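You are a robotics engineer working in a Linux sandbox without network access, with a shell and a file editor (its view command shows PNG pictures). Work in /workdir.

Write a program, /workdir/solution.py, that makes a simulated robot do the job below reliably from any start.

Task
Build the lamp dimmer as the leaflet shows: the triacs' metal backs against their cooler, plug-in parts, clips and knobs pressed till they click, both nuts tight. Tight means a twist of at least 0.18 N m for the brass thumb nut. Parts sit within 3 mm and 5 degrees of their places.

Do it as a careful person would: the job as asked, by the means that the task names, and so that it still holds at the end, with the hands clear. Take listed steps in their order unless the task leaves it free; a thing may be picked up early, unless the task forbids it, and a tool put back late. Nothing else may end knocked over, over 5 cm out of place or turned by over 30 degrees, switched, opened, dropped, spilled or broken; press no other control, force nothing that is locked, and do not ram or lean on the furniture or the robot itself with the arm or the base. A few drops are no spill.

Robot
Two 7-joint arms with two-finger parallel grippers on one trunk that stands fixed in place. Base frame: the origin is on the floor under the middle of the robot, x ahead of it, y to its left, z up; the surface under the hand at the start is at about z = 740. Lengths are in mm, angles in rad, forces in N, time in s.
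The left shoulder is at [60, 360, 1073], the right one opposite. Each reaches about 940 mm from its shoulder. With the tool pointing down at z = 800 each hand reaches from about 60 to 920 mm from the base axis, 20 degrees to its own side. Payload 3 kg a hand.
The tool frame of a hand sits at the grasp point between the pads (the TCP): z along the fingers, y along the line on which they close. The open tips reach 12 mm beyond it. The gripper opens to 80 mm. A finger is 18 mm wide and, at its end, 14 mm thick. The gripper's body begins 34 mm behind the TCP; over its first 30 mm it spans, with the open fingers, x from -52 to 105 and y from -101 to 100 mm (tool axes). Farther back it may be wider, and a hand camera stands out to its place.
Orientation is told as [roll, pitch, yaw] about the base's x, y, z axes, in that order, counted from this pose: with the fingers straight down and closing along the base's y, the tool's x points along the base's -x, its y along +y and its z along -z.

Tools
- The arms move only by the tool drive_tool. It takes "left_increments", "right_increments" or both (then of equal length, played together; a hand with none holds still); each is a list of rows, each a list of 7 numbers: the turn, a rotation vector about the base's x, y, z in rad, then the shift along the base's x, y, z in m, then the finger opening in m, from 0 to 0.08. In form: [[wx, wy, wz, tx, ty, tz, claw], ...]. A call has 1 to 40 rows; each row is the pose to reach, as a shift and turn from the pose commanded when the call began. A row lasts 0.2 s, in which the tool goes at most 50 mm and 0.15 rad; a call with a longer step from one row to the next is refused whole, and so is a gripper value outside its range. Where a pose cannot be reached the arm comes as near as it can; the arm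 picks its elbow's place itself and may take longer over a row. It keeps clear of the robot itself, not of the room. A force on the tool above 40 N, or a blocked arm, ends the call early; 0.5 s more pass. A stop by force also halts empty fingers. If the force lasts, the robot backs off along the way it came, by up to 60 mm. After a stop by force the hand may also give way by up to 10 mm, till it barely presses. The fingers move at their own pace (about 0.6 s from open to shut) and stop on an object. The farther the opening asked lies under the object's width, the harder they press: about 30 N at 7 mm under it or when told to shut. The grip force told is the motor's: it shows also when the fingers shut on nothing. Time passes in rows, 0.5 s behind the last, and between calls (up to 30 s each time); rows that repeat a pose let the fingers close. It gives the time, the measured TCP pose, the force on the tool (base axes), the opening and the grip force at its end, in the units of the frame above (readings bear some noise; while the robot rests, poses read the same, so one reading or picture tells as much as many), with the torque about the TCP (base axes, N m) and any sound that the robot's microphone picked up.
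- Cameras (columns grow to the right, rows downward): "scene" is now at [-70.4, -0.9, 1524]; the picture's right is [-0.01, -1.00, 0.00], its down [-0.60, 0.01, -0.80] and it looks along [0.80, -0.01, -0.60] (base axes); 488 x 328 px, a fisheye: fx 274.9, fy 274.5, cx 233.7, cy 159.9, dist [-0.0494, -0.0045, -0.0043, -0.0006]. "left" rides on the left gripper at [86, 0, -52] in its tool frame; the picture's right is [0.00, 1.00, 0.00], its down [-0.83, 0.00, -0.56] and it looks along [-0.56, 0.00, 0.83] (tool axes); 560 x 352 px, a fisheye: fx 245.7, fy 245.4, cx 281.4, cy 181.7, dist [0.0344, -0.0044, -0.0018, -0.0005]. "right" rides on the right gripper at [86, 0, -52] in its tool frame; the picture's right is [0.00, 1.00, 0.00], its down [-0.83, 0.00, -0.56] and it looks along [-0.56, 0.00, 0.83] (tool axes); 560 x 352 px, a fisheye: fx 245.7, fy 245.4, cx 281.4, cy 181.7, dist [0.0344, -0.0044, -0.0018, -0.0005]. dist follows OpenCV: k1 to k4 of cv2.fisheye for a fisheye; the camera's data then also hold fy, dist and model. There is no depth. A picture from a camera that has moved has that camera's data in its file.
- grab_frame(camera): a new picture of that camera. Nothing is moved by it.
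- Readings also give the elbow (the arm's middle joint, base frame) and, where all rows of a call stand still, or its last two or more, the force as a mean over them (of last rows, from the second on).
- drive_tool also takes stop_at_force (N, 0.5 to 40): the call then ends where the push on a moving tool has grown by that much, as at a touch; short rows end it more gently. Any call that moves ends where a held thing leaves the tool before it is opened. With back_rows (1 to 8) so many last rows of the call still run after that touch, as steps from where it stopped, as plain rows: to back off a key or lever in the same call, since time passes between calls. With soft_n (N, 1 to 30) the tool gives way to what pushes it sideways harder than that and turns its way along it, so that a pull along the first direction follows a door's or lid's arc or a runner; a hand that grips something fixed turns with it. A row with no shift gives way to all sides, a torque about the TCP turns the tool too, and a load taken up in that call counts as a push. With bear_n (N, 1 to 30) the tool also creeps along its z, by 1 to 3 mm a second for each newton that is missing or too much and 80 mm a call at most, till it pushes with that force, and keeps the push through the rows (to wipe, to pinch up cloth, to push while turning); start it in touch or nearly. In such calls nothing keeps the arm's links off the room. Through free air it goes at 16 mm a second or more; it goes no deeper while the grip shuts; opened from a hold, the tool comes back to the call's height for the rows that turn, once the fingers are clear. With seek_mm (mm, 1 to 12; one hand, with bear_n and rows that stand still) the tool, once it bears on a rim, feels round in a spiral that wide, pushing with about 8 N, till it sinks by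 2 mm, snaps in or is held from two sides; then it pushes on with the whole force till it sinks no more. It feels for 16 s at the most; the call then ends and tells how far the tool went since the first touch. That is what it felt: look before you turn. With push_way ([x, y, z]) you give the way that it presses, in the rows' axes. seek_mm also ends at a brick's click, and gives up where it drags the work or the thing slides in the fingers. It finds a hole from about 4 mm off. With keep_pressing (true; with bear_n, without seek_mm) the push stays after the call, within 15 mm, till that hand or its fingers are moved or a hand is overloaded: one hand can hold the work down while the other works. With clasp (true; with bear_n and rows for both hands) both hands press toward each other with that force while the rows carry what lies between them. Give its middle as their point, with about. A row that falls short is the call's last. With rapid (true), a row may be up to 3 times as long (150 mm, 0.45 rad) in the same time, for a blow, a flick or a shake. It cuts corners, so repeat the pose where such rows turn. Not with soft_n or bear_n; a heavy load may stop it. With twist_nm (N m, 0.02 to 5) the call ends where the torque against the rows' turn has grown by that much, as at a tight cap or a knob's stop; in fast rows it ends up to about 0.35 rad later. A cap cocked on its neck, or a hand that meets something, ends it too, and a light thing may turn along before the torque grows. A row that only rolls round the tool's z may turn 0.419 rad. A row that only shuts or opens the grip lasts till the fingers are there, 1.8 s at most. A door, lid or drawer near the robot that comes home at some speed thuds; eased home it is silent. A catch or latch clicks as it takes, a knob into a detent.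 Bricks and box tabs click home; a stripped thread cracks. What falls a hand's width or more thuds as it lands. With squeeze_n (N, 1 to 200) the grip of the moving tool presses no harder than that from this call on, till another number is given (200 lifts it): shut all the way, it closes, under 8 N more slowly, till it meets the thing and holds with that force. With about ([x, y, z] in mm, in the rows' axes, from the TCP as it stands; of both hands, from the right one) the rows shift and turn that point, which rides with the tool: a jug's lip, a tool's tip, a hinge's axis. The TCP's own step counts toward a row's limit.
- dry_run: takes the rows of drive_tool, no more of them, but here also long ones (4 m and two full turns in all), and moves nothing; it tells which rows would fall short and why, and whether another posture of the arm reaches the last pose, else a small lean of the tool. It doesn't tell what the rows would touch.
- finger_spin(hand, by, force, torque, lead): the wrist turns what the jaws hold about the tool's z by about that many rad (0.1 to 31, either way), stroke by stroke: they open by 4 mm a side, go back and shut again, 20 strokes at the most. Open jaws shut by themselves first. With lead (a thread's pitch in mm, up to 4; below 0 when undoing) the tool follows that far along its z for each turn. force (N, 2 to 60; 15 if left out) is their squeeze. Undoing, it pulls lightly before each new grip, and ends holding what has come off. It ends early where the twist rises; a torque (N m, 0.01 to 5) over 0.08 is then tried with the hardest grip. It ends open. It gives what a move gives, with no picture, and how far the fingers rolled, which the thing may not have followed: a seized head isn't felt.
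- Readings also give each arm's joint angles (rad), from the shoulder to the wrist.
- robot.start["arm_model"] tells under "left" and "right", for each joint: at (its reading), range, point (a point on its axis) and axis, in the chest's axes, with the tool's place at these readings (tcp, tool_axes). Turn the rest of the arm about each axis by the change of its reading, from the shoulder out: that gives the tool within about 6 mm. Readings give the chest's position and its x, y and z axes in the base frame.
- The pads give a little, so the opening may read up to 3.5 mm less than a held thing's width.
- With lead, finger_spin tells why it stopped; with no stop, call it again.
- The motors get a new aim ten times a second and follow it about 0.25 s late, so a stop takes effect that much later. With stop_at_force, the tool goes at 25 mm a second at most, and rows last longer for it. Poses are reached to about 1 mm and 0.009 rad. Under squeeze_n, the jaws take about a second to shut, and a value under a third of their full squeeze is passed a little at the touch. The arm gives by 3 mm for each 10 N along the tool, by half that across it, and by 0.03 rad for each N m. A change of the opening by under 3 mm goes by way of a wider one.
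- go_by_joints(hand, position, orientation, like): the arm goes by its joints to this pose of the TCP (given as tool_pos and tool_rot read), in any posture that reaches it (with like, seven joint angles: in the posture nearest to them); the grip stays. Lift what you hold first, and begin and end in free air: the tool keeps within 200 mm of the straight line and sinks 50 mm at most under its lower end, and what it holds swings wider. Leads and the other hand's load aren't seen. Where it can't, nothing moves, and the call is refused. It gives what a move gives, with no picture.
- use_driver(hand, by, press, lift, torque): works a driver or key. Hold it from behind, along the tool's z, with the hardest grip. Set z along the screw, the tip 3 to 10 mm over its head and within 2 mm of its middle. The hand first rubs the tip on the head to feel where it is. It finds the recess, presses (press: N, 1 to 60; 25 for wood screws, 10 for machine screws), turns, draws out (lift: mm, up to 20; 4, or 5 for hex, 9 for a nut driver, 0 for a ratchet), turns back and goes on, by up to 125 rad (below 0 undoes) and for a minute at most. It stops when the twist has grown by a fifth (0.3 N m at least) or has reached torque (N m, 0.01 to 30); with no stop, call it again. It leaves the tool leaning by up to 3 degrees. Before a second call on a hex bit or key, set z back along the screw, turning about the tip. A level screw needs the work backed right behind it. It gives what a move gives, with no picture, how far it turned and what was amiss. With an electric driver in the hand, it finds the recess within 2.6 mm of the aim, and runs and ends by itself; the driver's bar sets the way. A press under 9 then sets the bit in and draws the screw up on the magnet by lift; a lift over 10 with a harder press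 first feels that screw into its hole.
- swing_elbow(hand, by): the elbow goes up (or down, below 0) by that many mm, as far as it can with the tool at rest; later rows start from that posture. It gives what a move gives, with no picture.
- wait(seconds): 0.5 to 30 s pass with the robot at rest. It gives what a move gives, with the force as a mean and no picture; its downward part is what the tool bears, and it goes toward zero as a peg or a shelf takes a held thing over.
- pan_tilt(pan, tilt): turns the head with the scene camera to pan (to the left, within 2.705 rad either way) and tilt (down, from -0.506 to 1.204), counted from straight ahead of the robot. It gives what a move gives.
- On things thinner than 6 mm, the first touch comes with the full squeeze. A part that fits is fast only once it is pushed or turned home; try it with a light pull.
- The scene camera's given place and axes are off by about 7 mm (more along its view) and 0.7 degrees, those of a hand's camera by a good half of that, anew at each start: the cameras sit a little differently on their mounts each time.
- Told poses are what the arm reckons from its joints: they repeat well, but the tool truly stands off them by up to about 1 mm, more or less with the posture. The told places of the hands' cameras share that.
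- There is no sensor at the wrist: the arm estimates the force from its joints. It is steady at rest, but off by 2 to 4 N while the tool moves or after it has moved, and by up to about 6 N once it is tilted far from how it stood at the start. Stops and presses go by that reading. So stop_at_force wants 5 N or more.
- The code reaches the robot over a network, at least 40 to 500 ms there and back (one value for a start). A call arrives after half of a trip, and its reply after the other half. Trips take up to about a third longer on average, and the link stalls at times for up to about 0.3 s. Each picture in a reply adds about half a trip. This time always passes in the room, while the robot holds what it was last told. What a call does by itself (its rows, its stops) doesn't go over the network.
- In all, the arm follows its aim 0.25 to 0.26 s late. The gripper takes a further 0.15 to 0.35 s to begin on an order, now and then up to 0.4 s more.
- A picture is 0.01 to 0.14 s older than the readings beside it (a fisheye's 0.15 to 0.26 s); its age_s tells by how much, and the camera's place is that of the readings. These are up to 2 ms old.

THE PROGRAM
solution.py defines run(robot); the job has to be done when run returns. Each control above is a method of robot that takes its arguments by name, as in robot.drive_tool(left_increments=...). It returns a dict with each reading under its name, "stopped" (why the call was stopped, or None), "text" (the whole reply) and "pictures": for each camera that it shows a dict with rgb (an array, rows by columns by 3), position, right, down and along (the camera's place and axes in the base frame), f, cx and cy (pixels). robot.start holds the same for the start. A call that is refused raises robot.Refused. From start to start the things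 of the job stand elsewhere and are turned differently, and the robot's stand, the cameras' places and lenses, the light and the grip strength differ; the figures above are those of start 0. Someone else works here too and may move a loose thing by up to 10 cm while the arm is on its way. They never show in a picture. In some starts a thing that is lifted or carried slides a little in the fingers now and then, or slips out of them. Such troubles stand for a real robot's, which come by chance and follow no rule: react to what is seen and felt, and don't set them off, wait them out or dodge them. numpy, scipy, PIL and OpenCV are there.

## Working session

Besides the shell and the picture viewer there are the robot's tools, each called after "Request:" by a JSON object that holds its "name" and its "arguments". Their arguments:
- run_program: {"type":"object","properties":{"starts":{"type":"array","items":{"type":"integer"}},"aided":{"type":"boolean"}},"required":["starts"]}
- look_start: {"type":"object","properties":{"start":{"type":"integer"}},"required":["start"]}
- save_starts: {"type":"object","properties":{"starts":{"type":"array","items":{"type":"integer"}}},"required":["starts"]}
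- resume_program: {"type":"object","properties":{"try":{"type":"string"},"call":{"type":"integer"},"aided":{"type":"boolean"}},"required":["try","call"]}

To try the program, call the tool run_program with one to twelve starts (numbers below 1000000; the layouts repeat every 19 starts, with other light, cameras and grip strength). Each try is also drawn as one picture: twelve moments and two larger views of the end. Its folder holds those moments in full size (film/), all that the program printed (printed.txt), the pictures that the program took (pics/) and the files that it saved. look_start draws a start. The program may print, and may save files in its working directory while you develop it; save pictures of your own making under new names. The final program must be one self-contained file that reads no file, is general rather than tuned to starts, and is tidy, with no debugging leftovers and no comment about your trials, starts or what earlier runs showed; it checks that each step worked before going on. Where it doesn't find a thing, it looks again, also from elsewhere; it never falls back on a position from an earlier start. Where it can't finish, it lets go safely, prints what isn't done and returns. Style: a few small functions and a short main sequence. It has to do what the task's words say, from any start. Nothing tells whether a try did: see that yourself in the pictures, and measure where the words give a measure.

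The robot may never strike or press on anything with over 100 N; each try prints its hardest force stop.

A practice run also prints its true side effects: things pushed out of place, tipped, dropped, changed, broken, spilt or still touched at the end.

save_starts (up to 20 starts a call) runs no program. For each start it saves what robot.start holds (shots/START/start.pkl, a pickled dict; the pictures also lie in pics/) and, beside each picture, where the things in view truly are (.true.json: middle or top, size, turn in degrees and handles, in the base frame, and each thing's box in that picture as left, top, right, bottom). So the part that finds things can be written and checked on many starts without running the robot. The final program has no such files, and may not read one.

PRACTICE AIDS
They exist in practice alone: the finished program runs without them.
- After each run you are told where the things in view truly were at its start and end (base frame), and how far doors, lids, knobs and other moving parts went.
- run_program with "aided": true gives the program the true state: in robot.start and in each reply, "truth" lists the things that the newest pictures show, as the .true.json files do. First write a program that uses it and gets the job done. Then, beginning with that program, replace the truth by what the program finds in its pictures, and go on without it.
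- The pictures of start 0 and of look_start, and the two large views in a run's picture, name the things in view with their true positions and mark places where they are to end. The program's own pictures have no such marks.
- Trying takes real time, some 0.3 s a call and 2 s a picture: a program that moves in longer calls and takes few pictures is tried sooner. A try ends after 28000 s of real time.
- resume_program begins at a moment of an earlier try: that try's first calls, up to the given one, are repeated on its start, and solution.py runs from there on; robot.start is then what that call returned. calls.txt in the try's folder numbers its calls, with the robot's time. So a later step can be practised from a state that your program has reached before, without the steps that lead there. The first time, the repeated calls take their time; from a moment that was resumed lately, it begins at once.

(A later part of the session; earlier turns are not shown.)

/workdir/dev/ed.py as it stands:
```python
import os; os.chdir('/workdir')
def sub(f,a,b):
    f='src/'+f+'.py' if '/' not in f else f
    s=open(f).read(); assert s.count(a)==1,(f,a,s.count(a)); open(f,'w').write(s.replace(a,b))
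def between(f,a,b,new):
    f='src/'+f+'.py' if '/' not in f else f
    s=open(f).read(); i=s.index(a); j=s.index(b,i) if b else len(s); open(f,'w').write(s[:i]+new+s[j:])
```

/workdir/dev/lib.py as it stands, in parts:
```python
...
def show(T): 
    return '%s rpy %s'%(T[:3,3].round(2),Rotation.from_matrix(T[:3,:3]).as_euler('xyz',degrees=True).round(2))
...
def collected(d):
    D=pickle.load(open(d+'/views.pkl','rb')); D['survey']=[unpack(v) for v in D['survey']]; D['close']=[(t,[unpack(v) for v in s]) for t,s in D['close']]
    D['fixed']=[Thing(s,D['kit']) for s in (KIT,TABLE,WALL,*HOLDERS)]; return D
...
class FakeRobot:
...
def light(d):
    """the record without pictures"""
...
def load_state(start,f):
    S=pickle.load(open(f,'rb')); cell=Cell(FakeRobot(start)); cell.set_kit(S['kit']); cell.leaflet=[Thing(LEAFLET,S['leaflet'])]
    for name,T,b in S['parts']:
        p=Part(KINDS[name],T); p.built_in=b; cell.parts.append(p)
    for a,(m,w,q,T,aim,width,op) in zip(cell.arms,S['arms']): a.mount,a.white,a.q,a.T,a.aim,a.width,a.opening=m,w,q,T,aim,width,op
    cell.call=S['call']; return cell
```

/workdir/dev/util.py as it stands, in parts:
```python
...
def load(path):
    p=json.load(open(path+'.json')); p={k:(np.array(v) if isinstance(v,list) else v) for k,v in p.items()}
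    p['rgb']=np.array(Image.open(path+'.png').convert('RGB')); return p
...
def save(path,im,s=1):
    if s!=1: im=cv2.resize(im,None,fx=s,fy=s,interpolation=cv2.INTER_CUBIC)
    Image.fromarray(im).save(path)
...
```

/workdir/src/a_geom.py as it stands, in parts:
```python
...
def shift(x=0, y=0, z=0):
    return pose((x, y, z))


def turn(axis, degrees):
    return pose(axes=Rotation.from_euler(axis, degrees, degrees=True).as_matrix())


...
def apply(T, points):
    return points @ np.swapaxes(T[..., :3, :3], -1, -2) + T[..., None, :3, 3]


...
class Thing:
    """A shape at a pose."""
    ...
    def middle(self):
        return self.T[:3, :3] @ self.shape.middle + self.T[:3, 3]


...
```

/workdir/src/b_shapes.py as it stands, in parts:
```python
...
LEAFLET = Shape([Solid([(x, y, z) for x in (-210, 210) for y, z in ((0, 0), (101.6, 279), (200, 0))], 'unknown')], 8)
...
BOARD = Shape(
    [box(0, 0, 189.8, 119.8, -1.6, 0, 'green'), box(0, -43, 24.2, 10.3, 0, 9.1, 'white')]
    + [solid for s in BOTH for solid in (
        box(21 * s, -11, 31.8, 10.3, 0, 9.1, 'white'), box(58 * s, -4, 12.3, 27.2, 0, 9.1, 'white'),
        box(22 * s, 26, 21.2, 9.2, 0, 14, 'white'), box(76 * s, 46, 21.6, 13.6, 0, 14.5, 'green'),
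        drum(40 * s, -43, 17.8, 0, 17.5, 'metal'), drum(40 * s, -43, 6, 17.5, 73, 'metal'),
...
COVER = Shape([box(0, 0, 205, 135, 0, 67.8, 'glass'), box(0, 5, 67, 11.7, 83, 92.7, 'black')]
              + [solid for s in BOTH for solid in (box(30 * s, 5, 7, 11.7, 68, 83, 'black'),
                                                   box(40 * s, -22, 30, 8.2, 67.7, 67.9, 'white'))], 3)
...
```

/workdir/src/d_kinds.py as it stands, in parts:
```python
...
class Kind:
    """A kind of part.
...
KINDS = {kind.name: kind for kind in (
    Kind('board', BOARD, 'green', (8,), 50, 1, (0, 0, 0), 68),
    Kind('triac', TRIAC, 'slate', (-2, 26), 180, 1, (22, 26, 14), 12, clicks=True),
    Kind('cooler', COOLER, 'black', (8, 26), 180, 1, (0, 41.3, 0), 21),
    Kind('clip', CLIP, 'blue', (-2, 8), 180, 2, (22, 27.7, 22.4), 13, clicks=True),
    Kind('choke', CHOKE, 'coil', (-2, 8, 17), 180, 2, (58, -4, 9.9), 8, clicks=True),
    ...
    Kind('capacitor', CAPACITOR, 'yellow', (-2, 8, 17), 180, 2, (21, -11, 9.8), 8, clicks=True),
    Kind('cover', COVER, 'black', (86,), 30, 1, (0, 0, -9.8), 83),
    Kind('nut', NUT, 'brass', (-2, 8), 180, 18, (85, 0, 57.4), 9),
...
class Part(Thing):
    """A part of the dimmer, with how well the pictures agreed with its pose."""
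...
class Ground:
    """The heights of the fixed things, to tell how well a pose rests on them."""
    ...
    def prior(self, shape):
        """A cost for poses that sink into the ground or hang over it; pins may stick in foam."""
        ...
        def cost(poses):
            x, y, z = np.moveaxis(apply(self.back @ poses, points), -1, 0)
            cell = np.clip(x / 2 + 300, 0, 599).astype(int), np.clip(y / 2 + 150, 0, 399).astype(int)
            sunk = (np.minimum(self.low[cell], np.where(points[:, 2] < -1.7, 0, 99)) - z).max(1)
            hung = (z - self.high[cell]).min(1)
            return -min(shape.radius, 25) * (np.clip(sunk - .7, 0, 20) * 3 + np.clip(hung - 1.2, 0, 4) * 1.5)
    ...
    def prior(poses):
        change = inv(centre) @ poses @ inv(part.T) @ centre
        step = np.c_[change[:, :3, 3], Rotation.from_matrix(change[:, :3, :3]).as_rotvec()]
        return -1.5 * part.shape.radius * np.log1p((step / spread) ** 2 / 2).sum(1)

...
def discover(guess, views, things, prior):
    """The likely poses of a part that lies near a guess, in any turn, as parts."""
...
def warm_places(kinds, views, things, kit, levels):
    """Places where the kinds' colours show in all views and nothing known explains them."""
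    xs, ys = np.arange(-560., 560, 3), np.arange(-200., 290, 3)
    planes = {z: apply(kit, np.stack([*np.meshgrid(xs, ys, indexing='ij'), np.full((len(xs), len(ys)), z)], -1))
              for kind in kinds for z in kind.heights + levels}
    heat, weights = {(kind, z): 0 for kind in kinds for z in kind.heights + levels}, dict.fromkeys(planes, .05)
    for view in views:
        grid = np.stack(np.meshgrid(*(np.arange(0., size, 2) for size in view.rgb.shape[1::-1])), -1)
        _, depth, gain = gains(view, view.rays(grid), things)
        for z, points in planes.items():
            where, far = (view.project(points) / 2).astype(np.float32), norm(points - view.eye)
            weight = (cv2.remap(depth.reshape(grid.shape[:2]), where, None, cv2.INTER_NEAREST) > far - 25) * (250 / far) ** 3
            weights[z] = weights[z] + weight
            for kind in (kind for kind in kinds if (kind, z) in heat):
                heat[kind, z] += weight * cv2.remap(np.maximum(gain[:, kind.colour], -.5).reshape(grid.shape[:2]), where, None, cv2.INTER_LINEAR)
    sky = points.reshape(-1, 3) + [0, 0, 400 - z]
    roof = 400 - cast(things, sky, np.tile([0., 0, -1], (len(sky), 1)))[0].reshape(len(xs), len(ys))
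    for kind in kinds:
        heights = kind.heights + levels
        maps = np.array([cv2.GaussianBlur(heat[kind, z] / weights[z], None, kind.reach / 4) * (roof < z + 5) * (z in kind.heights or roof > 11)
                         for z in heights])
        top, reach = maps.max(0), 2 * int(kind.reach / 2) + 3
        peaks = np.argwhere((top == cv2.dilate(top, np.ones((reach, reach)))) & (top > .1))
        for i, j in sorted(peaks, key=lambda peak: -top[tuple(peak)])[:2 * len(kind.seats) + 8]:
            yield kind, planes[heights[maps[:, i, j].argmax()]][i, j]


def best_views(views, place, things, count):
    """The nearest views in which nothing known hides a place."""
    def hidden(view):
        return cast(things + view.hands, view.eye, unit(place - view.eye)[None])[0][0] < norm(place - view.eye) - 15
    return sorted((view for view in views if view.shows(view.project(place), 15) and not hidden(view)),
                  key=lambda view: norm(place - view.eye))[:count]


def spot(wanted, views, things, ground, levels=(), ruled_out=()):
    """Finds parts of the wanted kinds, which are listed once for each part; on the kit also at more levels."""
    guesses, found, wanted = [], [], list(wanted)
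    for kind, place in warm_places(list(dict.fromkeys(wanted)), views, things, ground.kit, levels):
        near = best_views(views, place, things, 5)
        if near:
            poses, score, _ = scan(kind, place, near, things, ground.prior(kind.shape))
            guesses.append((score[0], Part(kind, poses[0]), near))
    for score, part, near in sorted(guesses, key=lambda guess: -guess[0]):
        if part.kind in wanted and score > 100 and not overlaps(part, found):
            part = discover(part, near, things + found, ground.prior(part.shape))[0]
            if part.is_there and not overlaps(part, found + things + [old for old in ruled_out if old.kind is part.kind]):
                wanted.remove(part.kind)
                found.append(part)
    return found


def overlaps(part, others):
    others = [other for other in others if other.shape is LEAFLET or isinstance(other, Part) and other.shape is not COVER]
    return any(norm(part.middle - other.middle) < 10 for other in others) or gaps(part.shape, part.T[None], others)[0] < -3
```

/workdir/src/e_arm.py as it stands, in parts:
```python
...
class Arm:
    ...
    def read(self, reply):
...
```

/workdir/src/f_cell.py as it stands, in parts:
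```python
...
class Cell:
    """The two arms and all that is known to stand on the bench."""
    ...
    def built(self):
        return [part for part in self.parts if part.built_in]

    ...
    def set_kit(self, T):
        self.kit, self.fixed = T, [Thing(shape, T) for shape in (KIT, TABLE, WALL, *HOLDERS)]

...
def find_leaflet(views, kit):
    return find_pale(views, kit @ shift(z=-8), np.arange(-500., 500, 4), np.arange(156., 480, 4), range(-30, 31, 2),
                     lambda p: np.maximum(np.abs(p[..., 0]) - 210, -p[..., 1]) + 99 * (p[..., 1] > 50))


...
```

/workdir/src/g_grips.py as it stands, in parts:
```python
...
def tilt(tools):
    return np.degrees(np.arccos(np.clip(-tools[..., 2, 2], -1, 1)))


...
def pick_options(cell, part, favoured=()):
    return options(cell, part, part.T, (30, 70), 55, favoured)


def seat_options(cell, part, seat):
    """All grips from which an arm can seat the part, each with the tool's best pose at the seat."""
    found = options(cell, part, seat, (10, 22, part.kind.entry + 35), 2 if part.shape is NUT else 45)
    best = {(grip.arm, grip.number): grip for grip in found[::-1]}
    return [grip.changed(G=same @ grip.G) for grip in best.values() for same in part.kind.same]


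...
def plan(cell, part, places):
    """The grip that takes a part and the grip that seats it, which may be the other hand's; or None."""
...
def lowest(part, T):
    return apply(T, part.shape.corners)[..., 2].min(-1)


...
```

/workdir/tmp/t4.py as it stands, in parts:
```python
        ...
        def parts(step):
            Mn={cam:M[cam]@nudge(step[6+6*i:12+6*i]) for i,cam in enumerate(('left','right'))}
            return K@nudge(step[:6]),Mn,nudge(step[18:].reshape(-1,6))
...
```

View /tmp/s.png

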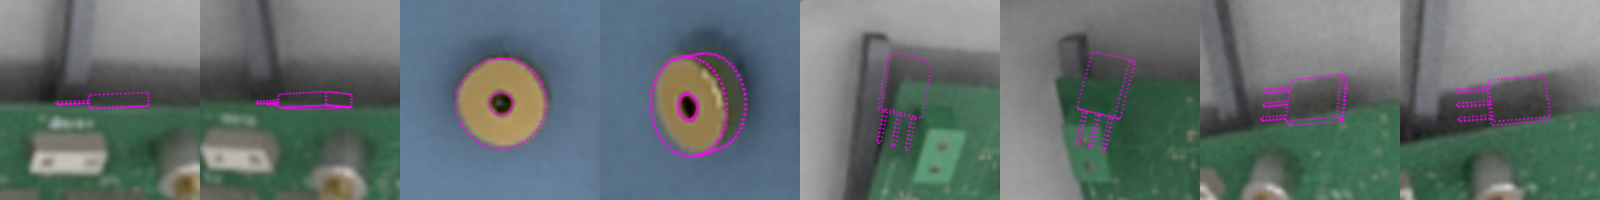

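```bash
cd /workdir && export OMP_NUM_THREADS=1 OPENBLAS_NUM_THREADS=1 && cat > /tmp/t1.py <<'EOF'
exec(open('/workdir/dev/lib.py').read())
r='runs/010_start7'
D=collected(r); rob=FakeRobot(pickle.load(open(r+'/record.pkl','rb'))[0]); cell=Cell(rob); cell.set_kit(D['kit']); cell.ground=Ground(cell.kit)
cell.leaflet=[Thing(LEAFLET,find_leaflet(D['survey'],cell.kit))]
cell.parts=[Part(KINDS[n],T) for n,T in pickle.load(open(r+'/parts.pkl','rb'))]
p=[p for p in cell.parts if p.kind.name=='board'][0]
print(show(p.T), show(cell.kit), [t for t in D['truth'] if 'board' in t['name']])
print(cell.arms[1].limits, cell.arms[1].pivots)
seat=cell.kit@shift(z=21.6)
pl=seat_options(cell,p,seat); pk=pick_options(cell,p,[x.number for x in pl])
from collections import Counter
print(Counter((g.arm.side,g.width,tuple(g.G[:3,0].round())) for g in pl)); print(Counter((g.arm.side,g.width,tuple(g.G[:3,0].round())) for g in pk))
for g in pk[:12]: print(g.arm.side,g.number,g.cost.round(1),tilt(g.tool).round(),g.G[:3,3].round(),g.G[:3,2].round(2))
for g in pl[:12]: print(g.arm.side,g.number,g.cost.round(1),tilt(g.tool).round(),g.G[:3,3].round(),g.G[:3,2].round(2))
EOF
python3 /tmp/t1.py; diff <(cat /tmp/src_013/e_arm.py) src/e_arm.py | head -40
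```

```text
[ 858.34 -244.8   755.28] rpy [-0.14  8.42 -8.79] [704.97  65.13 747.24] rpy [  0.    -0.   -89.99] [{'name': 'dimmer board', 'centre': [863.0, -246.0, 791.0], 'size': [190.0, 120.0, 75.0], 'yaw': -9.0, 'tilt': 8, 'foot_top_z': [740.0, 841.0]}, {'name': 'dimmer kitting board', 'centre': [705.0, 65.0, 752.0], 'size': [760.0, 300.0, 24.0], 'yaw': -90.0, 'tilt': 0, 'foot_top_z': [740.0, 764.0]}]
[[-2.86  2.86]
 [-1.73  1.73]
 [-2.86  2.86]
 [ 0.1   3.04]
 [-2.86  2.86]
 [-0.58  3.12]
 [-3.65  2.08]] [[  60.34 -359.98 1072.9 ]
 [  60.34 -359.98 1072.9 ]
 [  -4.45 -370.6  1382.  ]
 [  73.14 -348.17 1399.  ]
 [ 396.1  -261.64 1193.  ]
 [ 396.1  -261.64 1193.  ]
 [ 481.4  -239.51 1086.1 ]]
Counter({('left', np.int64(9), (np.float64(1.0), np.float64(0.0), np.float64(-0.0))): 89, ('left', np.int64(9), (np.float64(-1.0), np.float64(0.0), np.float64(-0.0))): 86, ('right', np.int64(9), (np.float64(-1.0), np.float64(0.0), np.float64(0.0))): 43, ('right', np.int64(9), (np.float64(1.0), np.float64(0.0), np.float64(-0.0))): 43, ('right', np.int64(10), (np.float64(-1.0), np.float64(0.0), np.float64(0.0))): 33, ('left', np.int64(10), (np.float64(1.0), np.float64(0.0), np.float64(0.0))): 33, ('left', np.int64(10), (np.float64(-1.0), np.float64(0.0), np.float64(0.0))): 33, ('right', np.int64(10), (np.float64(1.0), np.float64(0.0), np.float64(0.0))): 21, ('right', np.int64(9), (np.float64(-1.0), np.float64(0.0), np.float64(1.0))): 3, ('left', np.int64(9), (np.float64(-1.0), np.float64(0.0), np.float64(1.0))): 3})
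Counter({('right', np.int64(10), (np.float64(-1.0), np.float64(0.0), np.float64(-0.0))): 12, ('right', np.int64(10), (np.float64(1.0), np.float64(0.0), np.float64(0.0))): 12, ('right', np.int64(9), (np.float64(1.0), np.float64(0.0), np.float64(1.0))): 12, ('right', np.int64(9), (np.float64(1.0), np.float64(0.0), np.float64(0.0))): 10, ('right', np.int64(12), (np.float64(0.0), np.float64(-1.0), np.float64(0.0))): 9, ('right', np.int64(9), (np.float64(-1.0), np.float64(0.0), np.float64(-0.0))): 7, ('right', np.int64(9), (np.float64(-1.0), np.float64(0.0), np.float64(-1.0))): 4, ('right', np.int64(9), (np.float64(0.0), np.float64(0.0), np.float64(1.0))): 2})
right 186 2.3 12.0 [ 14. -11.  14.] [ 0.34  0.   -0.94]
right 180 2.4 12.0 [ 18. -11.  14.] [ 0.34  0.   -0.94]
right 187 2.6 12.0 [ 14. -11.  14.] [ 0.34  0.   -0.94]
right 184 2.7 12.0 [ 13. -11.  16.] [ 0.34  0.   -0.94]
right 181 2.7 12.0 [ 18. -11.  14.] [ 0.34  0.   -0.94]
right 178 2.8 12.0 [ 17. -11.  16.] [ 0.34  0.   -0.94]
right 793 2.8 12.0 [15. 26. 15.] [ 0.34  0.   -0.94]
right 792 2.9 12.0 [15. 26. 15.] [ 0.34  0.   -0.94]
right 179 2.9 12.0 [ 17. -11.  16.] [ 0.34  0.   -0.94]
right 174 3.0 12.0 [ 22. -11.  14.] [ 0.34  0.   -0.94]
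right 175 3.0 12.0 [ 22. -11.  14.] [ 0.34  0.   -0.94]
right 185 3.0 12.0 [ 13. -11.  16.] [ 0.34  0.   -0.94]
left 568 5.6 10.0 [-11.  26.  22.] [-0.17  0.   -0.98]
left 606 5.5 20.0 [-9. 26. 20.] [-0.34  0.   -0.94]
left 636 5.5 20.0 [-25.  26.  23.] [-0.34  0.   -0.94]
right 567 5.5 10.0 [-11.  26.  22.] [-0.17  0.   -0.98]
left 628 5.5 20.0 [-21.  26.  23.] [-0.34  0.   -0.94]
left 620 5.3 20.0 [-16.  26.  23.] [-0.34  0.   -0.94]
right 635 5.2 20.0 [-25.  26.  23.] [-0.34  0.   -0.94]
right 605 5.1 20.0 [-9. 26. 20.] [-0.34  0.   -0.94]
right 597 5.1 10.0 [-23.  26.  23.] [-0.17  0.   -0.98]
left 598 5.1 10.0 [-23.  26.  23.] [-0.17  0.   -0.98]
left 829 5.1 10.0 [11. 26. 22.] [ 0.17  0.   -0.98]
right 568 5.0 10.0 [-11.  26.  22.] [-0.17  0.   -0.98]
49c49
<         low, high = self.limits[:, 0] + .12, self.limits[:, 1] - .12
---
>         low, high = self.limits[:, 0] + .2, self.limits[:, 1] - .2
88,89c88,92
<     def swing(self, T, q):
<         """Goes to a pose by the joints."""
---
>     def swing(self, q, T=None, splits=3):
>         """Goes to a posture by the joints; where that is refused, in shorter stretches and at last by rows."""
>         way = np.linspace(self.q, q, 9)
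>         tools = self.frames(way)[0]
>         T = tools[-1] if T is None else T
94,100c97,107
<             reply = self.read(self.robot.go_by_joints(hand=self.side, position=T[:3, 3].tolist(),
<                                                       orientation=angles.tolist(), like=q.tolist()))
<         except self.robot.Refused as refusal:
<             raise Trouble(f'the {self.side} arm cannot go there: {refusal}')
<         self.aim = self.T if reply['stopped'] else T
<         if reply['stopped']:
<             raise Trouble(f'the {self.side} arm was stopped: {reply["stopped"]}')
---
>             self.read(self.robot.go_by_joints(hand=self.side, position=T[:3, 3].tolist(),
>                                               orientation=angles.tolist(), like=q.tolist()))
>             self.aim = T
>         except self.robot.Refused:
>             if splits and np.abs(q - self.q).max() > .9:
>                 self.swing(way[4], None, splits - 1)
>                 return self.swing(q, T, splits - 1)
>             self.move(*tools[1:-1], T, pace=30, rest=1)
>         if self.reply['stopped'] or apart(self.T, T)[0] > 10:
>             self.aim = self.T
>             raise Trouble(f'the {self.side} arm did not get there: {self.reply["stopped"] or "it fell short"}')
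```

```bash
cd /workdir && grep -n -B4 -A7 "left the tool" runs/01[123]_*/log.txt | cut -c1-190 | head -150
```

```text
runs/013_start0/log.txt-4-[37]   plan 2.0+2.4 right w10/19 tilt 10 [ -2. -11.  15.] place tilt 10 [ -2. -11.  15.]
runs/013_start0/log.txt-5-[40]    2 grasp board 2.0/0.71 moved 0.6 mm 0.2 deg true [0.1, -0.8, 0.2] tilt 0/0
runs/013_start0/log.txt-6-[42]    3 grasp board 1.9/0.70 moved 0.5 mm 0.1 deg true [0.1, -0.8, 0.1] tilt 0/0
runs/013_start0/log.txt-7-[47]   grasp w 9.8 of 10 F [-1.  1.  1.] g 30
runs/013_start0/log.txt:8:[48] TROUBLE the board was not carried on: stopped in row 6 (right hand): the held thing left the tool; the commanded pose is now the measured one
runs/013_start0/log.txt-9-[48]   -- clear_hands
runs/013_start0/log.txt-10-[83] SURVEY boar(263,128) cool(272,-41) cove(-308,137) chok(-340,-146) capa(-91,-107) capa(-291,-138) nut(389,-130) nut(273,-138) chok(81,105) knob(-244,-83) knob(
runs/013_start0/log.txt-11-[89]    4 study board 2.0/0.70 [38600] true [0.2, -0.3, 0.9] tilt 10/10
runs/013_start0/log.txt-12-[89]   plan 2.3+2.5 right w10/19 tilt 10 [  2. -11.  15.] place tilt 10 [  2. -11.  15.]
runs/013_start0/log.txt-13-[94]    5 grasp board 2.2/0.71 moved 0.8 mm 0.1 deg true [0.6, -0.4, 0.2] tilt 10/10
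runs/013_start0/log.txt-14-[96]    6 grasp board 2.0/0.68 moved 0.8 mm 0.3 deg true [0.8, -0.4, 1.0] tilt 10/10
runs/013_start0/log.txt-15-[101]   grasp w 9.8 of 10 F [-1.  1.  3.] g 30
runs/013_start0/log.txt:16:[103] TROUBLE the right arm was stopped: stopped (right hand): the held thing left the tool; the commanded pose is now the measured one
runs/013_start0/log.txt-17-[103]   -- clear_hands
runs/013_start0/log.txt-18-[138] SURVEY boar(40,63) cool(272,-41) cove(-307,138) chok(-340,-146) capa(-91,-107) nut(389,-130) capa(-291,-138) nut(273,-138) knob(-244,-83) knob(-159,-51) fuse
runs/013_start0/log.txt-19-[143]    7 study board 2.2/0.67 [39524] true [0.4, -0.7, 0.2] tilt 4/4
runs/013_start0/log.txt-20-[143]   plan 2.3+2.5 right w10/19 tilt 11 [ -2. -11.  15.] place tilt 10 [ -2. -11.  15.]
runs/013_start0/log.txt-21-[147]    8 grasp board 2.1/0.72 moved 0.5 mm 0.0 deg true [0.2, -1.0, -0.0] tilt 4/4
runs/013_start0/log.txt-22-[149]    9 grasp board 1.9/0.70 moved 0.2 mm 0.0 deg true [0.4, -0.7, 0.2] tilt 4/4
runs/013_start0/log.txt-23-[154]   grasp w 9.8 of 10 F [-2.  2.  2.] g 31
--
runs/013_start12/log.txt-331-[1052]   plan 2.7+2.5 right w26/35 tilt 1 [-0.  0. 18.] place tilt 0 [-0.  0. 18.]
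runs/013_start12/log.txt-332-[1055]    165 grasp nut 3.5/0.72 moved 1.5 mm 0.3 deg true [-0.5, -0.2, 0.7] tilt 0/1
runs/013_start12/log.txt-333-[1057]    166 grasp nut 3.4/0.69 moved 1.6 mm 0.7 deg true [-0.6, -0.1, 0.8] tilt 0/1
runs/013_start12/log.txt-334-[1062]   grasp w 24.3 of 26 F [-0.  1.  1.] g 28
runs/013_start12/log.txt:335:[1063] TROUBLE the nut was not carried on: stopped in row 6 (right hand): the held thing left the tool; the commanded pose is now the measured one
runs/013_start12/log.txt-336-[1063]   -- clear_hands
runs/013_start12/log.txt-337-[1098] SURVEY nut(120,14) knob(-267,-74)
runs/013_start12/log.txt-338-[1103]    167 study nut 3.1/0.64 [1559] true [0.9, -0.2, -0.7] tilt 2/3
runs/013_start12/log.txt-339-[1103]   plan 2.5+2.5 right w26/35 tilt 3 [-0.  0. 18.] place tilt 0 [-0.  0. 18.]
runs/013_start12/log.txt-340-[1106]    168 grasp nut 3.2/0.60 moved 1.8 mm 1.0 deg true [0.1, 0.1, 0.9] tilt 2/3
runs/013_start12/log.txt-341-[1108]    169 grasp nut 3.5/0.73 moved 2.3 mm 4.4 deg true [-0.5, 0.7, 1.0] tilt 2/3
runs/013_start12/log.txt-342-[1113]   grasp w 24.8 of 26 F [0. 1. 1.] g 27
runs/013_start12/log.txt:343:[1114] TROUBLE the nut was not carried on: stopped in row 6 (right hand): the held thing left the tool; the commanded pose is now the measured one
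runs/013_start12/log.txt-344-[1114]   -- clear_hands
runs/013_start12/log.txt-345-[1149] SURVEY knob(-146,-70) nut(1,-2) knob(-267,-74)
runs/013_start12/log.txt-346-[1154]    170 study nut 3.1/0.38 [1041, 878] true [0.1, -1.2, 0.1] tilt 4/4
runs/013_start12/log.txt-347-[1154]   NO PLAN
runs/013_start12/log.txt-348-[1161]    171 study knob 3.1/0.70 [1765] true [-0.1, 0.1, -1.0] tilt 0/1
runs/013_start12/log.txt-349-[1164]    172 grasp knob 2.8/0.77 moved 0.3 mm 0.7 deg true [-0.4, 0.1, -0.9] tilt 0/1
runs/013_start12/log.txt-350-[1166]    173 grasp knob 2.9/0.74 moved 0.2 mm 1.8 deg true [-0.4, -0.1, -0.9] tilt 0/0
--
runs/013_start16/log.txt-5-[41]    2 grasp board 2.2/0.79 moved 0.7 mm 0.3 deg true [-0.4, -1.1, -0.6] tilt 0/0
runs/013_start16/log.txt-6-[43]    3 grasp board 2.0/0.75 moved 1.0 mm 0.2 deg true [-0.2, -0.8, -0.3] tilt 0/0
runs/013_start16/log.txt-7-[48]   grasp w 9.6 of 10 F [-0. -1.  0.] g 26
runs/013_start16/log.txt-8-[51]     HEARD thud
runs/013_start16/log.txt:9:[51] TROUBLE the right arm was stopped: stopped (right hand): the held thing left the tool; the commanded pose is now the measured one
runs/013_start16/log.txt-10-[51]   -- clear_hands
runs/013_start16/log.txt-11-[86] SURVEY boar(248,91) cool(366,-73) cove(-316,69) nut(331,-146) capa(-339,-61) chok(-214,-57) nut(271,-178) capa(-301,-131) chok(-43,156) fuse(-70,-127) knob(-
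runs/013_start16/log.txt-12-[91]    4 study board 2.2/0.60 [35141] true [-0.3, -1.4, -0.9] tilt 0/0
runs/013_start16/log.txt-13-[91]   plan 2.4+2.3 right w9/18 tilt 10 [21. 26. 15.] place tilt 10 [21. 26. 15.]
runs/013_start16/log.txt-14-[94]    5 grasp board 2.3/0.76 moved 1.0 mm 0.5 deg true [-0.7, -0.5, -0.6] tilt 0/0
runs/013_start16/log.txt-15-[96]    6 grasp board 1.9/0.74 moved 0.4 mm 0.2 deg true [-1.0, -0.5, -0.6] tilt 0/0
runs/013_start16/log.txt-16-[101]   grasp w 8.6 of 9 F [ 1.  2. -2.] g 30
--
runs/013_start9/log.txt-85-[293]   plan 4.9+5.7 left w28/37 tilt 6 [10. -0. -0.] -> right w25 place tilt 10 [ 2. -0. 27.]
runs/013_start9/log.txt-86-[296]    49 grasp choke 3.5/0.65 moved 0.6 mm 1.3 deg true [0.6, 0.3, 0.5] tilt 93/94
runs/013_start9/log.txt-87-[298]    50 grasp choke 3.2/0.69 moved 0.2 mm 0.7 deg true [0.2, 0.6, 0.3] tilt 93/94
runs/013_start9/log.txt-88-[303]   grasp w 27.2 of 28 F [ 1. -0. -1.] g 24
runs/013_start9/log.txt:89:[304] TROUBLE the choke was not carried on: stopped in row 6 (left hand): the held thing left the tool; the commanded pose is now the measured one
runs/013_start9/log.txt-90-[304]   -- clear_hands
runs/013_start9/log.txt-91-[312]    51 study choke 2.0/0.46 [1276] true [-0.1, 0.1, 0.3] tilt 22/23
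runs/013_start9/log.txt-92-[312]   plan 2.7+3.7 left w25/34 tilt 9 [ 2.  5. 25.] place tilt 32 [ 2.  5. 25.]
runs/013_start9/log.txt-93-[316]    52 grasp choke 2.3/0.43 moved 0.8 mm 5.6 deg true [0.5, -0.4, 0.3] tilt 22/17
runs/013_start9/log.txt-94-[318]    53 grasp choke 2.2/0.49 moved 1.1 mm 2.8 deg true [-0.2, -0.9, 0.8] tilt 22/23
runs/013_start9/log.txt-95-[323]   grasp w 24.2 of 25 F [ 2.  0. -0.] g 23
runs/013_start9/log.txt-96-[327]    54 in_hand choke 2.0/0.48 moved 0.9 mm 4.5 deg true [-0.4, -0.2, -0.3] tilt 1/5
--
runs/013_start9/log.txt-236-[778]   plan 2.9+2.5 left w26/35 tilt 2 [-0. -0. 18.] place tilt 0 [-0. -0. 18.]
runs/013_start9/log.txt-237-[781]    123 grasp nut 3.1/0.60 moved 0.6 mm 0.2 deg true [-0.5, 0.7, -0.3] tilt 0/2
runs/013_start9/log.txt-238-[783]    124 grasp nut 3.1/0.56 moved 0.3 mm 2.8 deg true [-0.2, 0.5, -0.2] tilt 0/3
runs/013_start9/log.txt-239-[788]   grasp w 24.2 of 26 F [ 4.  1. -1.] g 23
runs/013_start9/log.txt:240:[789] TROUBLE the nut was not carried on: stopped in row 5 (left hand): the held thing left the tool; the commanded pose is now the measured one
runs/013_start9/log.txt-241-[789]   -- clear_hands
runs/013_start9/log.txt-242-[796]    125 study nut 3.3/0.66 [1896] true [-0.5, -0.0, 0.1] tilt 0/1
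runs/013_start9/log.txt-243-[796]   plan 2.6+2.6 right w26/35 tilt 1 [ 0.  0. 18.] place tilt 0 [ 0.  0. 18.]
runs/013_start9/log.txt-244-[799]    126 grasp nut 3.1/0.69 moved 0.2 mm 0.2 deg true [-0.5, 0.1, 0.3] tilt 0/2
runs/013_start9/log.txt-245-[801]    127 grasp nut 2.9/0.69 moved 0.6 mm 1.0 deg true [-0.4, 0.5, 0.5] tilt 0/2
runs/013_start9/log.txt-246-[806]   grasp w 25.0 of 26 F [0. 1. 0.] g 23
runs/013_start9/log.txt-247-[810]    128 in_hand nut 3.4/0.64 moved 1.1 mm 2.6 deg true [-0.5, -0.9, -0.1] tilt 2/2
--
runs/013_start9/log.txt-314-[993]   plan 3.2+2.5 right w26/35 tilt 2 [-0. -0. 18.] place tilt 0 [-0. -0. 18.]
runs/013_start9/log.txt-315-[996]    153 grasp nut 2.8/0.68 moved 0.8 mm 2.6 deg true [-0.1, -0.2, 0.1] tilt 0/2
runs/013_start9/log.txt-316-[998]    154 grasp nut 2.8/0.67 moved 0.7 mm 1.8 deg true [-0.3, -0.3, -0.1] tilt 0/1
runs/013_start9/log.txt-317-[1003]   grasp w 24.8 of 26 F [0. 1. 1.] g 23
runs/013_start9/log.txt:318:[1004] TROUBLE the nut was not carried on: stopped in row 4 (right hand): the held thing left the tool; the commanded pose is now the measured one
runs/013_start9/log.txt-319-[1004]   -- clear_hands
runs/013_start9/log.txt-320-[1039] SURVEY nut(85,0) nut(-84,0) knob(-245,-83) knob(-147,-46)
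runs/013_start9/log.txt-321-[1043]    155 study nut 3.2/0.63 [1854] true [-1.0, -0.0, -0.3] tilt 0/1
runs/013_start9/log.txt-322-[1043]   plan 2.8+2.4 right w26/35 tilt 1 [ 0. -0. 18.] place tilt 0 [ 0. -0. 18.]
runs/013_start9/log.txt-323-[1046]    156 grasp nut 3.7/0.63 moved 1.1 mm 2.1 deg true [-1.6, 0.0, 0.6] tilt 0/3
runs/013_start9/log.txt-324-[1048]    157 grasp nut 3.9/0.67 moved 0.3 mm 2.2 deg true [-0.9, 0.3, -0.4] tilt 0/0
runs/013_start9/log.txt-325-[1053]   grasp w 25.0 of 26 F [-2.  1.  1.] g 23
runs/013_start9/log.txt:326:[1054] TROUBLE the nut was not carried on: stopped in row 4 (right hand): the held thing left the tool; the commanded pose is now the measured one
runs/013_start9/log.txt-327-[1054]   -- clear_hands
runs/013_start9/log.txt-328-[1061]    158 study nut 3.1/0.56 [1786] true [-0.4, -0.2, -0.3] tilt 0/2
runs/013_start9/log.txt-329-[1061]   plan 2.8+2.5 left w26/35 tilt 2 [-0. -0. 18.] place tilt 0 [-0. -0. 18.]
runs/013_start9/log.txt-330-[1064]    159 grasp nut 2.7/0.53 moved 0.5 mm 0.1 deg true [-0.3, 0.3, -0.2] tilt 0/2
runs/013_start9/log.txt-331-[1066]    160 grasp nut 3.0/0.64 moved 0.4 mm 0.3 deg true [-0.1, 0.1, -0.7] tilt 0/2
runs/013_start9/log.txt-332-[1071]   grasp w 25.0 of 26 F [ 1.  1. -1.] g 23
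runs/013_start9/log.txt:333:[1072] TROUBLE the nut was not carried on: stopped in row 4 (left hand): the held thing left the tool; the commanded pose is now the measured one
runs/013_start9/log.txt-334-[1072]   -- clear_hands
runs/013_start9/log.txt-335-[1075] TROUBLE a nut could not be built in
runs/013_start9/log.txt-336-[1075] GIVING UP a nut could not be built in
runs/013_start9/log.txt-337-[1075]   -- clear_hands
runs/013_start9/log.txt-338-[1077] KNOB [-40. -43.  61.]
runs/013_start9/log.txt-339-[1082]    161 study knob 2.9/0.69 [1633] true [-0.3, -0.4, -0.8] tilt 0/1
runs/013_start9/log.txt-340-[1082]   plan 2.7+2.4 left w23/32 tilt 20 [-3.  0. 17.] place tilt 20 [-3.  0. 17.]
```

```bash
cd /workdir && export OMP_NUM_THREADS=1 OPENBLAS_NUM_THREADS=1 && cat > /tmp/e.py <<'EOF'
exec(open('/workdir/dev/ed.py').read())
sub('d_kinds',"Kind('board', BOARD, 'green', (8,), 50","Kind('board', BOARD, 'green', (8, 45), 50")
sub('d_kinds',"Kind('cover', COVER, 'black', (86,), 30","Kind('cover', COVER, 'black', (86, 130, 175), 30")
between('d_kinds',"        heights = kind.heights + levels\n","\n\ndef best_views",'''        for heights in [[z] for z in kind.heights] if kind.large else [kind.heights + levels]:
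            maps = np.array([cv2.GaussianBlur(heat[kind, z] / weights[z], None, kind.reach / 4)
                             * (roof < z + 5) * (z in kind.heights or roof > 11) for z in heights])
            top, reach = maps.max(0), 2 * int(kind.reach / 2) + 3
            peaks = np.argwhere((top == cv2.dilate(top, np.ones((reach, reach)))) & (top > .1))
            for i, j in sorted(peaks, key=lambda peak: -top[tuple(peak)])[:2 * len(kind.seats) + 8]:
                yield kind, planes[heights[maps[:, i, j].argmax()]][i, j]
''')
between('d_kinds',"    for score, part, near in sorted(guesses","\n\ndef overlaps",'''    doubtful = []

    def take(part):
        if part.kind in wanted and not overlaps(part, found + things + [old for old in ruled_out if old.kind is part.kind]):
            wanted.remove(part.kind)
            found.append(part)

    for score, part, near in sorted(guesses, key=lambda guess: -guess[0]):
        if part.kind in wanted and score > 100 and not overlaps(part, found):
            part = discover(part, near, things + found, ground.prior(part.shape))[0]
            if part.is_there:
                take(part) if part.edge_fit > .38 else doubtful.append(part)
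    for part in sorted(doubtful, key=lambda part: -part.edge_fit):
        take(part)
    return found
''')
EOF
python3 /tmp/e.py; (timeout 560 python3 dev/evalspot.py 9 v > /tmp/es.txt 2>&1 &)
cat > dev/evalodd.py <<'EOF'
exec(open('/workdir/dev/lib.py').read())
start=light('runs/013_start7')[0]
def rest(kind,R,x,y,cell,yaw):
    T=turn('z',yaw)@R; p=Part(kind,T); T=shift(*(apply(cell.kit,np.array([[x,y,0.]]))[0]-[*p.middle[:2],lowest(p,T)]))@T; return Part(kind,T)
for name,n,Rs in (('triac',1,[turn('x',90),turn('x',-90)]),('clip',4,[turn('x',97),turn('y',90)]),('nut',12,[turn('x',180),turn('x',60),turn('x',90)]),('knob',14,[turn('x',180),turn('x',90)]),('cooler',3,[turn('x',90),turn('x',-90),turn('x',180),turn('y',90)])):
    cell=load_state(start,'runs/013_start7/state_%02d.pkl'%n); cell.parts=cell.built; kind=KINDS[name]; seat=cell.built[0].T@kind.seats[0]
    for R in Rs:
        o=[]
        for (x,y),yaw in zip(((-200,20),(230,-10),(0,-110)),(20,130,250)):
            p=rest(kind,R,x,y,cell,yaw); cell.parts=cell.built+[p]
            pl=seat_options(cell,p,seat); r=plan(cell,p,pl)
            o.append('FAIL(%d,%d)'%(len(pl),len(pick_options(cell,p))) if not r else '%.1f+%.1f w%d>%d%s'%(r[0].cost,r[1].cost,r[0].width,r[1].width,'H' if r[0].arm is not r[1].arm else ''))
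        print(name,show(R)[-18:],o,flush=True)
EOF
timeout 550 python3 dev/evalodd.py; sleep 100; cat /tmp/es.txt
```

```text
triac  rpy [90.  0.  0.] ['6.8+4.1 w16>5H', '6.5+4.3 w16>5H', 'FAIL(319,12)']
triac y [-90.   0.   0.] ['8.0+2.9 w16>5H', '7.7+4.1 w16>5H', '7.2+3.0 w16>5H']
clip  rpy [97.  0.  0.] ['5.7+3.2 w14>5H', '6.4+2.7 w14>5H', '5.9+4.7 w14>14H']
clip  rpy [-0. 90.  0.] ['FAIL(388,10)', 'FAIL(388,36)', '8.1+4.5 w5>5']
009_start2 15 36s boa 1.7/0.43 !!986mm 32deg [-655.  228.   32.], coo 2.8/0.49, cov 1.9/0.59, cho 2.7/0.60, cho 2.6/0.66, nut 3.0/0.59, cap 3.0/0.63, nut 2.6/0.58, fus 2.6/0.70, kno 2.2/0.79, kno 2.2/0.68, cap 2.2/0.64, cli 2.1/0.46, cli 1.7/0.45, tri 2.1/0.27 !!214mm 64deg [308.  73.  12.]
010_start0 16 26s boa 1.7/0.42 !!983mm 52deg [-709.  263.    5.], coo 3.1/0.61, cov 2.3/0.70, cho 3.0/0.73, cap 3.4/0.65, cho 2.6/0.68, nut 3.0/0.62, nut 3.1/0.72, kno 2.8/0.82, cap 2.4/0.69, kno 2.5/0.81, fus 2.0/0.80, cli 2.5/0.65, cli 2.5/0.64, tri 2.0/0.80, tri 2.2/0.80
010_start3 16 29s boa 2.4/0.60, coo 2.9/0.58, cov 2.3/0.62, cho 2.9/0.66, cap 3.4/0.71, cho 2.6/0.57, nut 3.0/0.68, nut 3.1/0.60, fus 2.8/0.71, cap 2.9/0.67, kno 2.0/0.83, kno 2.2/0.80, cli 2.2/0.54, cli 2.2/0.57, tri 1.4/0.69, tri 1.5/0.73
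010_start7 16 29s boa 1.9/0.47 !!992mm 47deg [-676.  253.   22.], coo 3.0/0.53, cov 2.7/0.56, cho 2.9/0.61, cho 2.8/0.71, cap 3.0/0.68, nut 3.4/0.65, nut 3.0/0.62, cap 2.7/0.68, fus 2.8/0.76, kno 2.2/0.80, kno 2.1/0.79, cli 2.5/0.49, cli 2.1/0.49, tri 1.8/0.69, tri 1.5/0.73<sys>:0: UserWarning: Gimbal lock detected. Setting third angle to zero since it is not possible to uniquely determine all angles.
Traceback (most recent call last):
  File "/workdir/dev/evalodd.py", line 6, in <module>
    cell=load_state(start,'runs/013_start7/state_%02d.pkl'%n); cell.parts=cell.built; kind=KINDS[name]; seat=cell.built[0].T@kind.seats[0]
  File "<string>", line 98, in load_state
FileNotFoundError: [Errno 2] No such file or directory: 'runs/013_start7/state_12.pkl'
```

```bash
cd /workdir && sleep 120; cat /tmp/es.txt | cut -c1-200; ls runs/013_start*/state_1*.pkl | tr '\n' ' '
```

```text
009_start2 15 36s boa 1.7/0.43 !!986mm 32deg [-655.  228.   32.], coo 2.8/0.49, cov 1.9/0.59, cho 2.7/0.60, cho 2.6/0.66, nut 3.0/0.59, cap 3.0/0.63, nut 2.6/0.58, fus 2.6/0.70, kno 2.2/0.79, kno 2.2/
010_start0 16 26s boa 1.7/0.42 !!983mm 52deg [-709.  263.    5.], coo 3.1/0.61, cov 2.3/0.70, cho 3.0/0.73, cap 3.4/0.65, cho 2.6/0.68, nut 3.0/0.62, nut 3.1/0.72, kno 2.8/0.82, cap 2.4/0.69, kno 2.5/
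010_start3 16 29s boa 2.4/0.60, coo 2.9/0.58, cov 2.3/0.62, cho 2.9/0.66, cap 3.4/0.71, cho 2.6/0.57, nut 3.0/0.68, nut 3.1/0.60, fus 2.8/0.71, cap 2.9/0.67, kno 2.0/0.83, kno 2.2/0.80, cli 2.2/0.54, 
010_start7 16 29s boa 1.9/0.47 !!992mm 47deg [-676.  253.   22.], coo 3.0/0.53, cov 2.7/0.56, cho 2.9/0.61, cho 2.8/0.71, cap 3.0/0.68, nut 3.4/0.65, nut 3.0/0.62, cap 2.7/0.68, fus 2.8/0.76, kno 2.2/
010_start9 16 26s boa 2.2/0.65, coo 3.4/0.66, cov 1.9/0.64, cap 3.2/0.74, cho 2.5/0.71, nut 3.1/0.72, nut 2.8/0.69, kno 2.5/0.82, cap 2.7/0.65, kno 2.2/0.77, fus 2.4/0.80, cho 1.9/0.63, cli 2.3/0.61, 
010_start12 16 24s boa 2.2/0.58, coo 3.0/0.58, cov 2.0/0.65, cho 2.7/0.64, nut 3.5/0.71, cap 2.8/0.62, nut 2.8/0.68, cap 2.7/0.69, cho 2.5/0.66, kno 2.4/0.76, fus 2.7/0.71, kno 2.2/0.74, cli 2.4/0.68,
010_start16 16 26s boa 2.2/0.61, coo 2.9/0.59, cov 1.8/0.65, cap 3.1/0.68, cho 2.6/0.64, nut 3.0/0.72, nut 2.8/0.65, fus 2.9/0.71, cho 2.5/0.68, cap 2.4/0.70, kno 2.2/0.75, kno 2.1/0.73, cli 2.5/0.66,
010_start20 16 32s boa 1.9/0.59, coo 3.0/0.61, cov 2.6/0.67, cho 3.1/0.65, cho 2.9/0.73, nut 3.4/0.62, nut 3.0/0.72, cap 2.8/0.69, cap 3.1/0.73, fus 2.7/0.81, kno 2.4/0.83, kno 2.4/0.84, cli 2.5/0.61,
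runs/013_start12/state_10.pkl runs/013_start12/state_11.pkl runs/013_start12/state_12.pkl runs/013_start12/state_13.pkl runs/013_start16/state_10.pkl runs/013_start16/state_11.pkl runs/013_start16/state_12.pkl runs/013_start16/state_13.pkl runs/013_start16/state_14.pkl runs/013_start3/state_10.pkl runs/013_start3/state_11.pkl runs/013_start9/state_10.pkl runs/013_start9/state_11.pkl runs/013_start9/state_12.pkl runs/013_start9/state_13.pkl 
```

View /tmp/s.png

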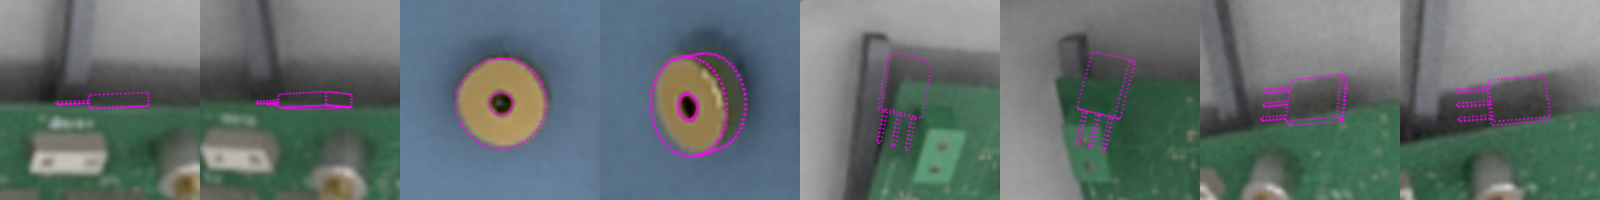

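```bash
cd /workdir && sleep 20; python3 -c "
from PIL import Image
a=Image.open('start0/pics/000_scene.png'); b=Image.open('/tmp/s.png'); print(b.size)
c=Image.new('RGB',(1600,b.size[1]+656)); c.paste(b,(0,0)); c.paste(a.resize((976,656)),(0,b.size[1])); c.save('/tmp/o.png')"
```

```text
(1600, 400)
```

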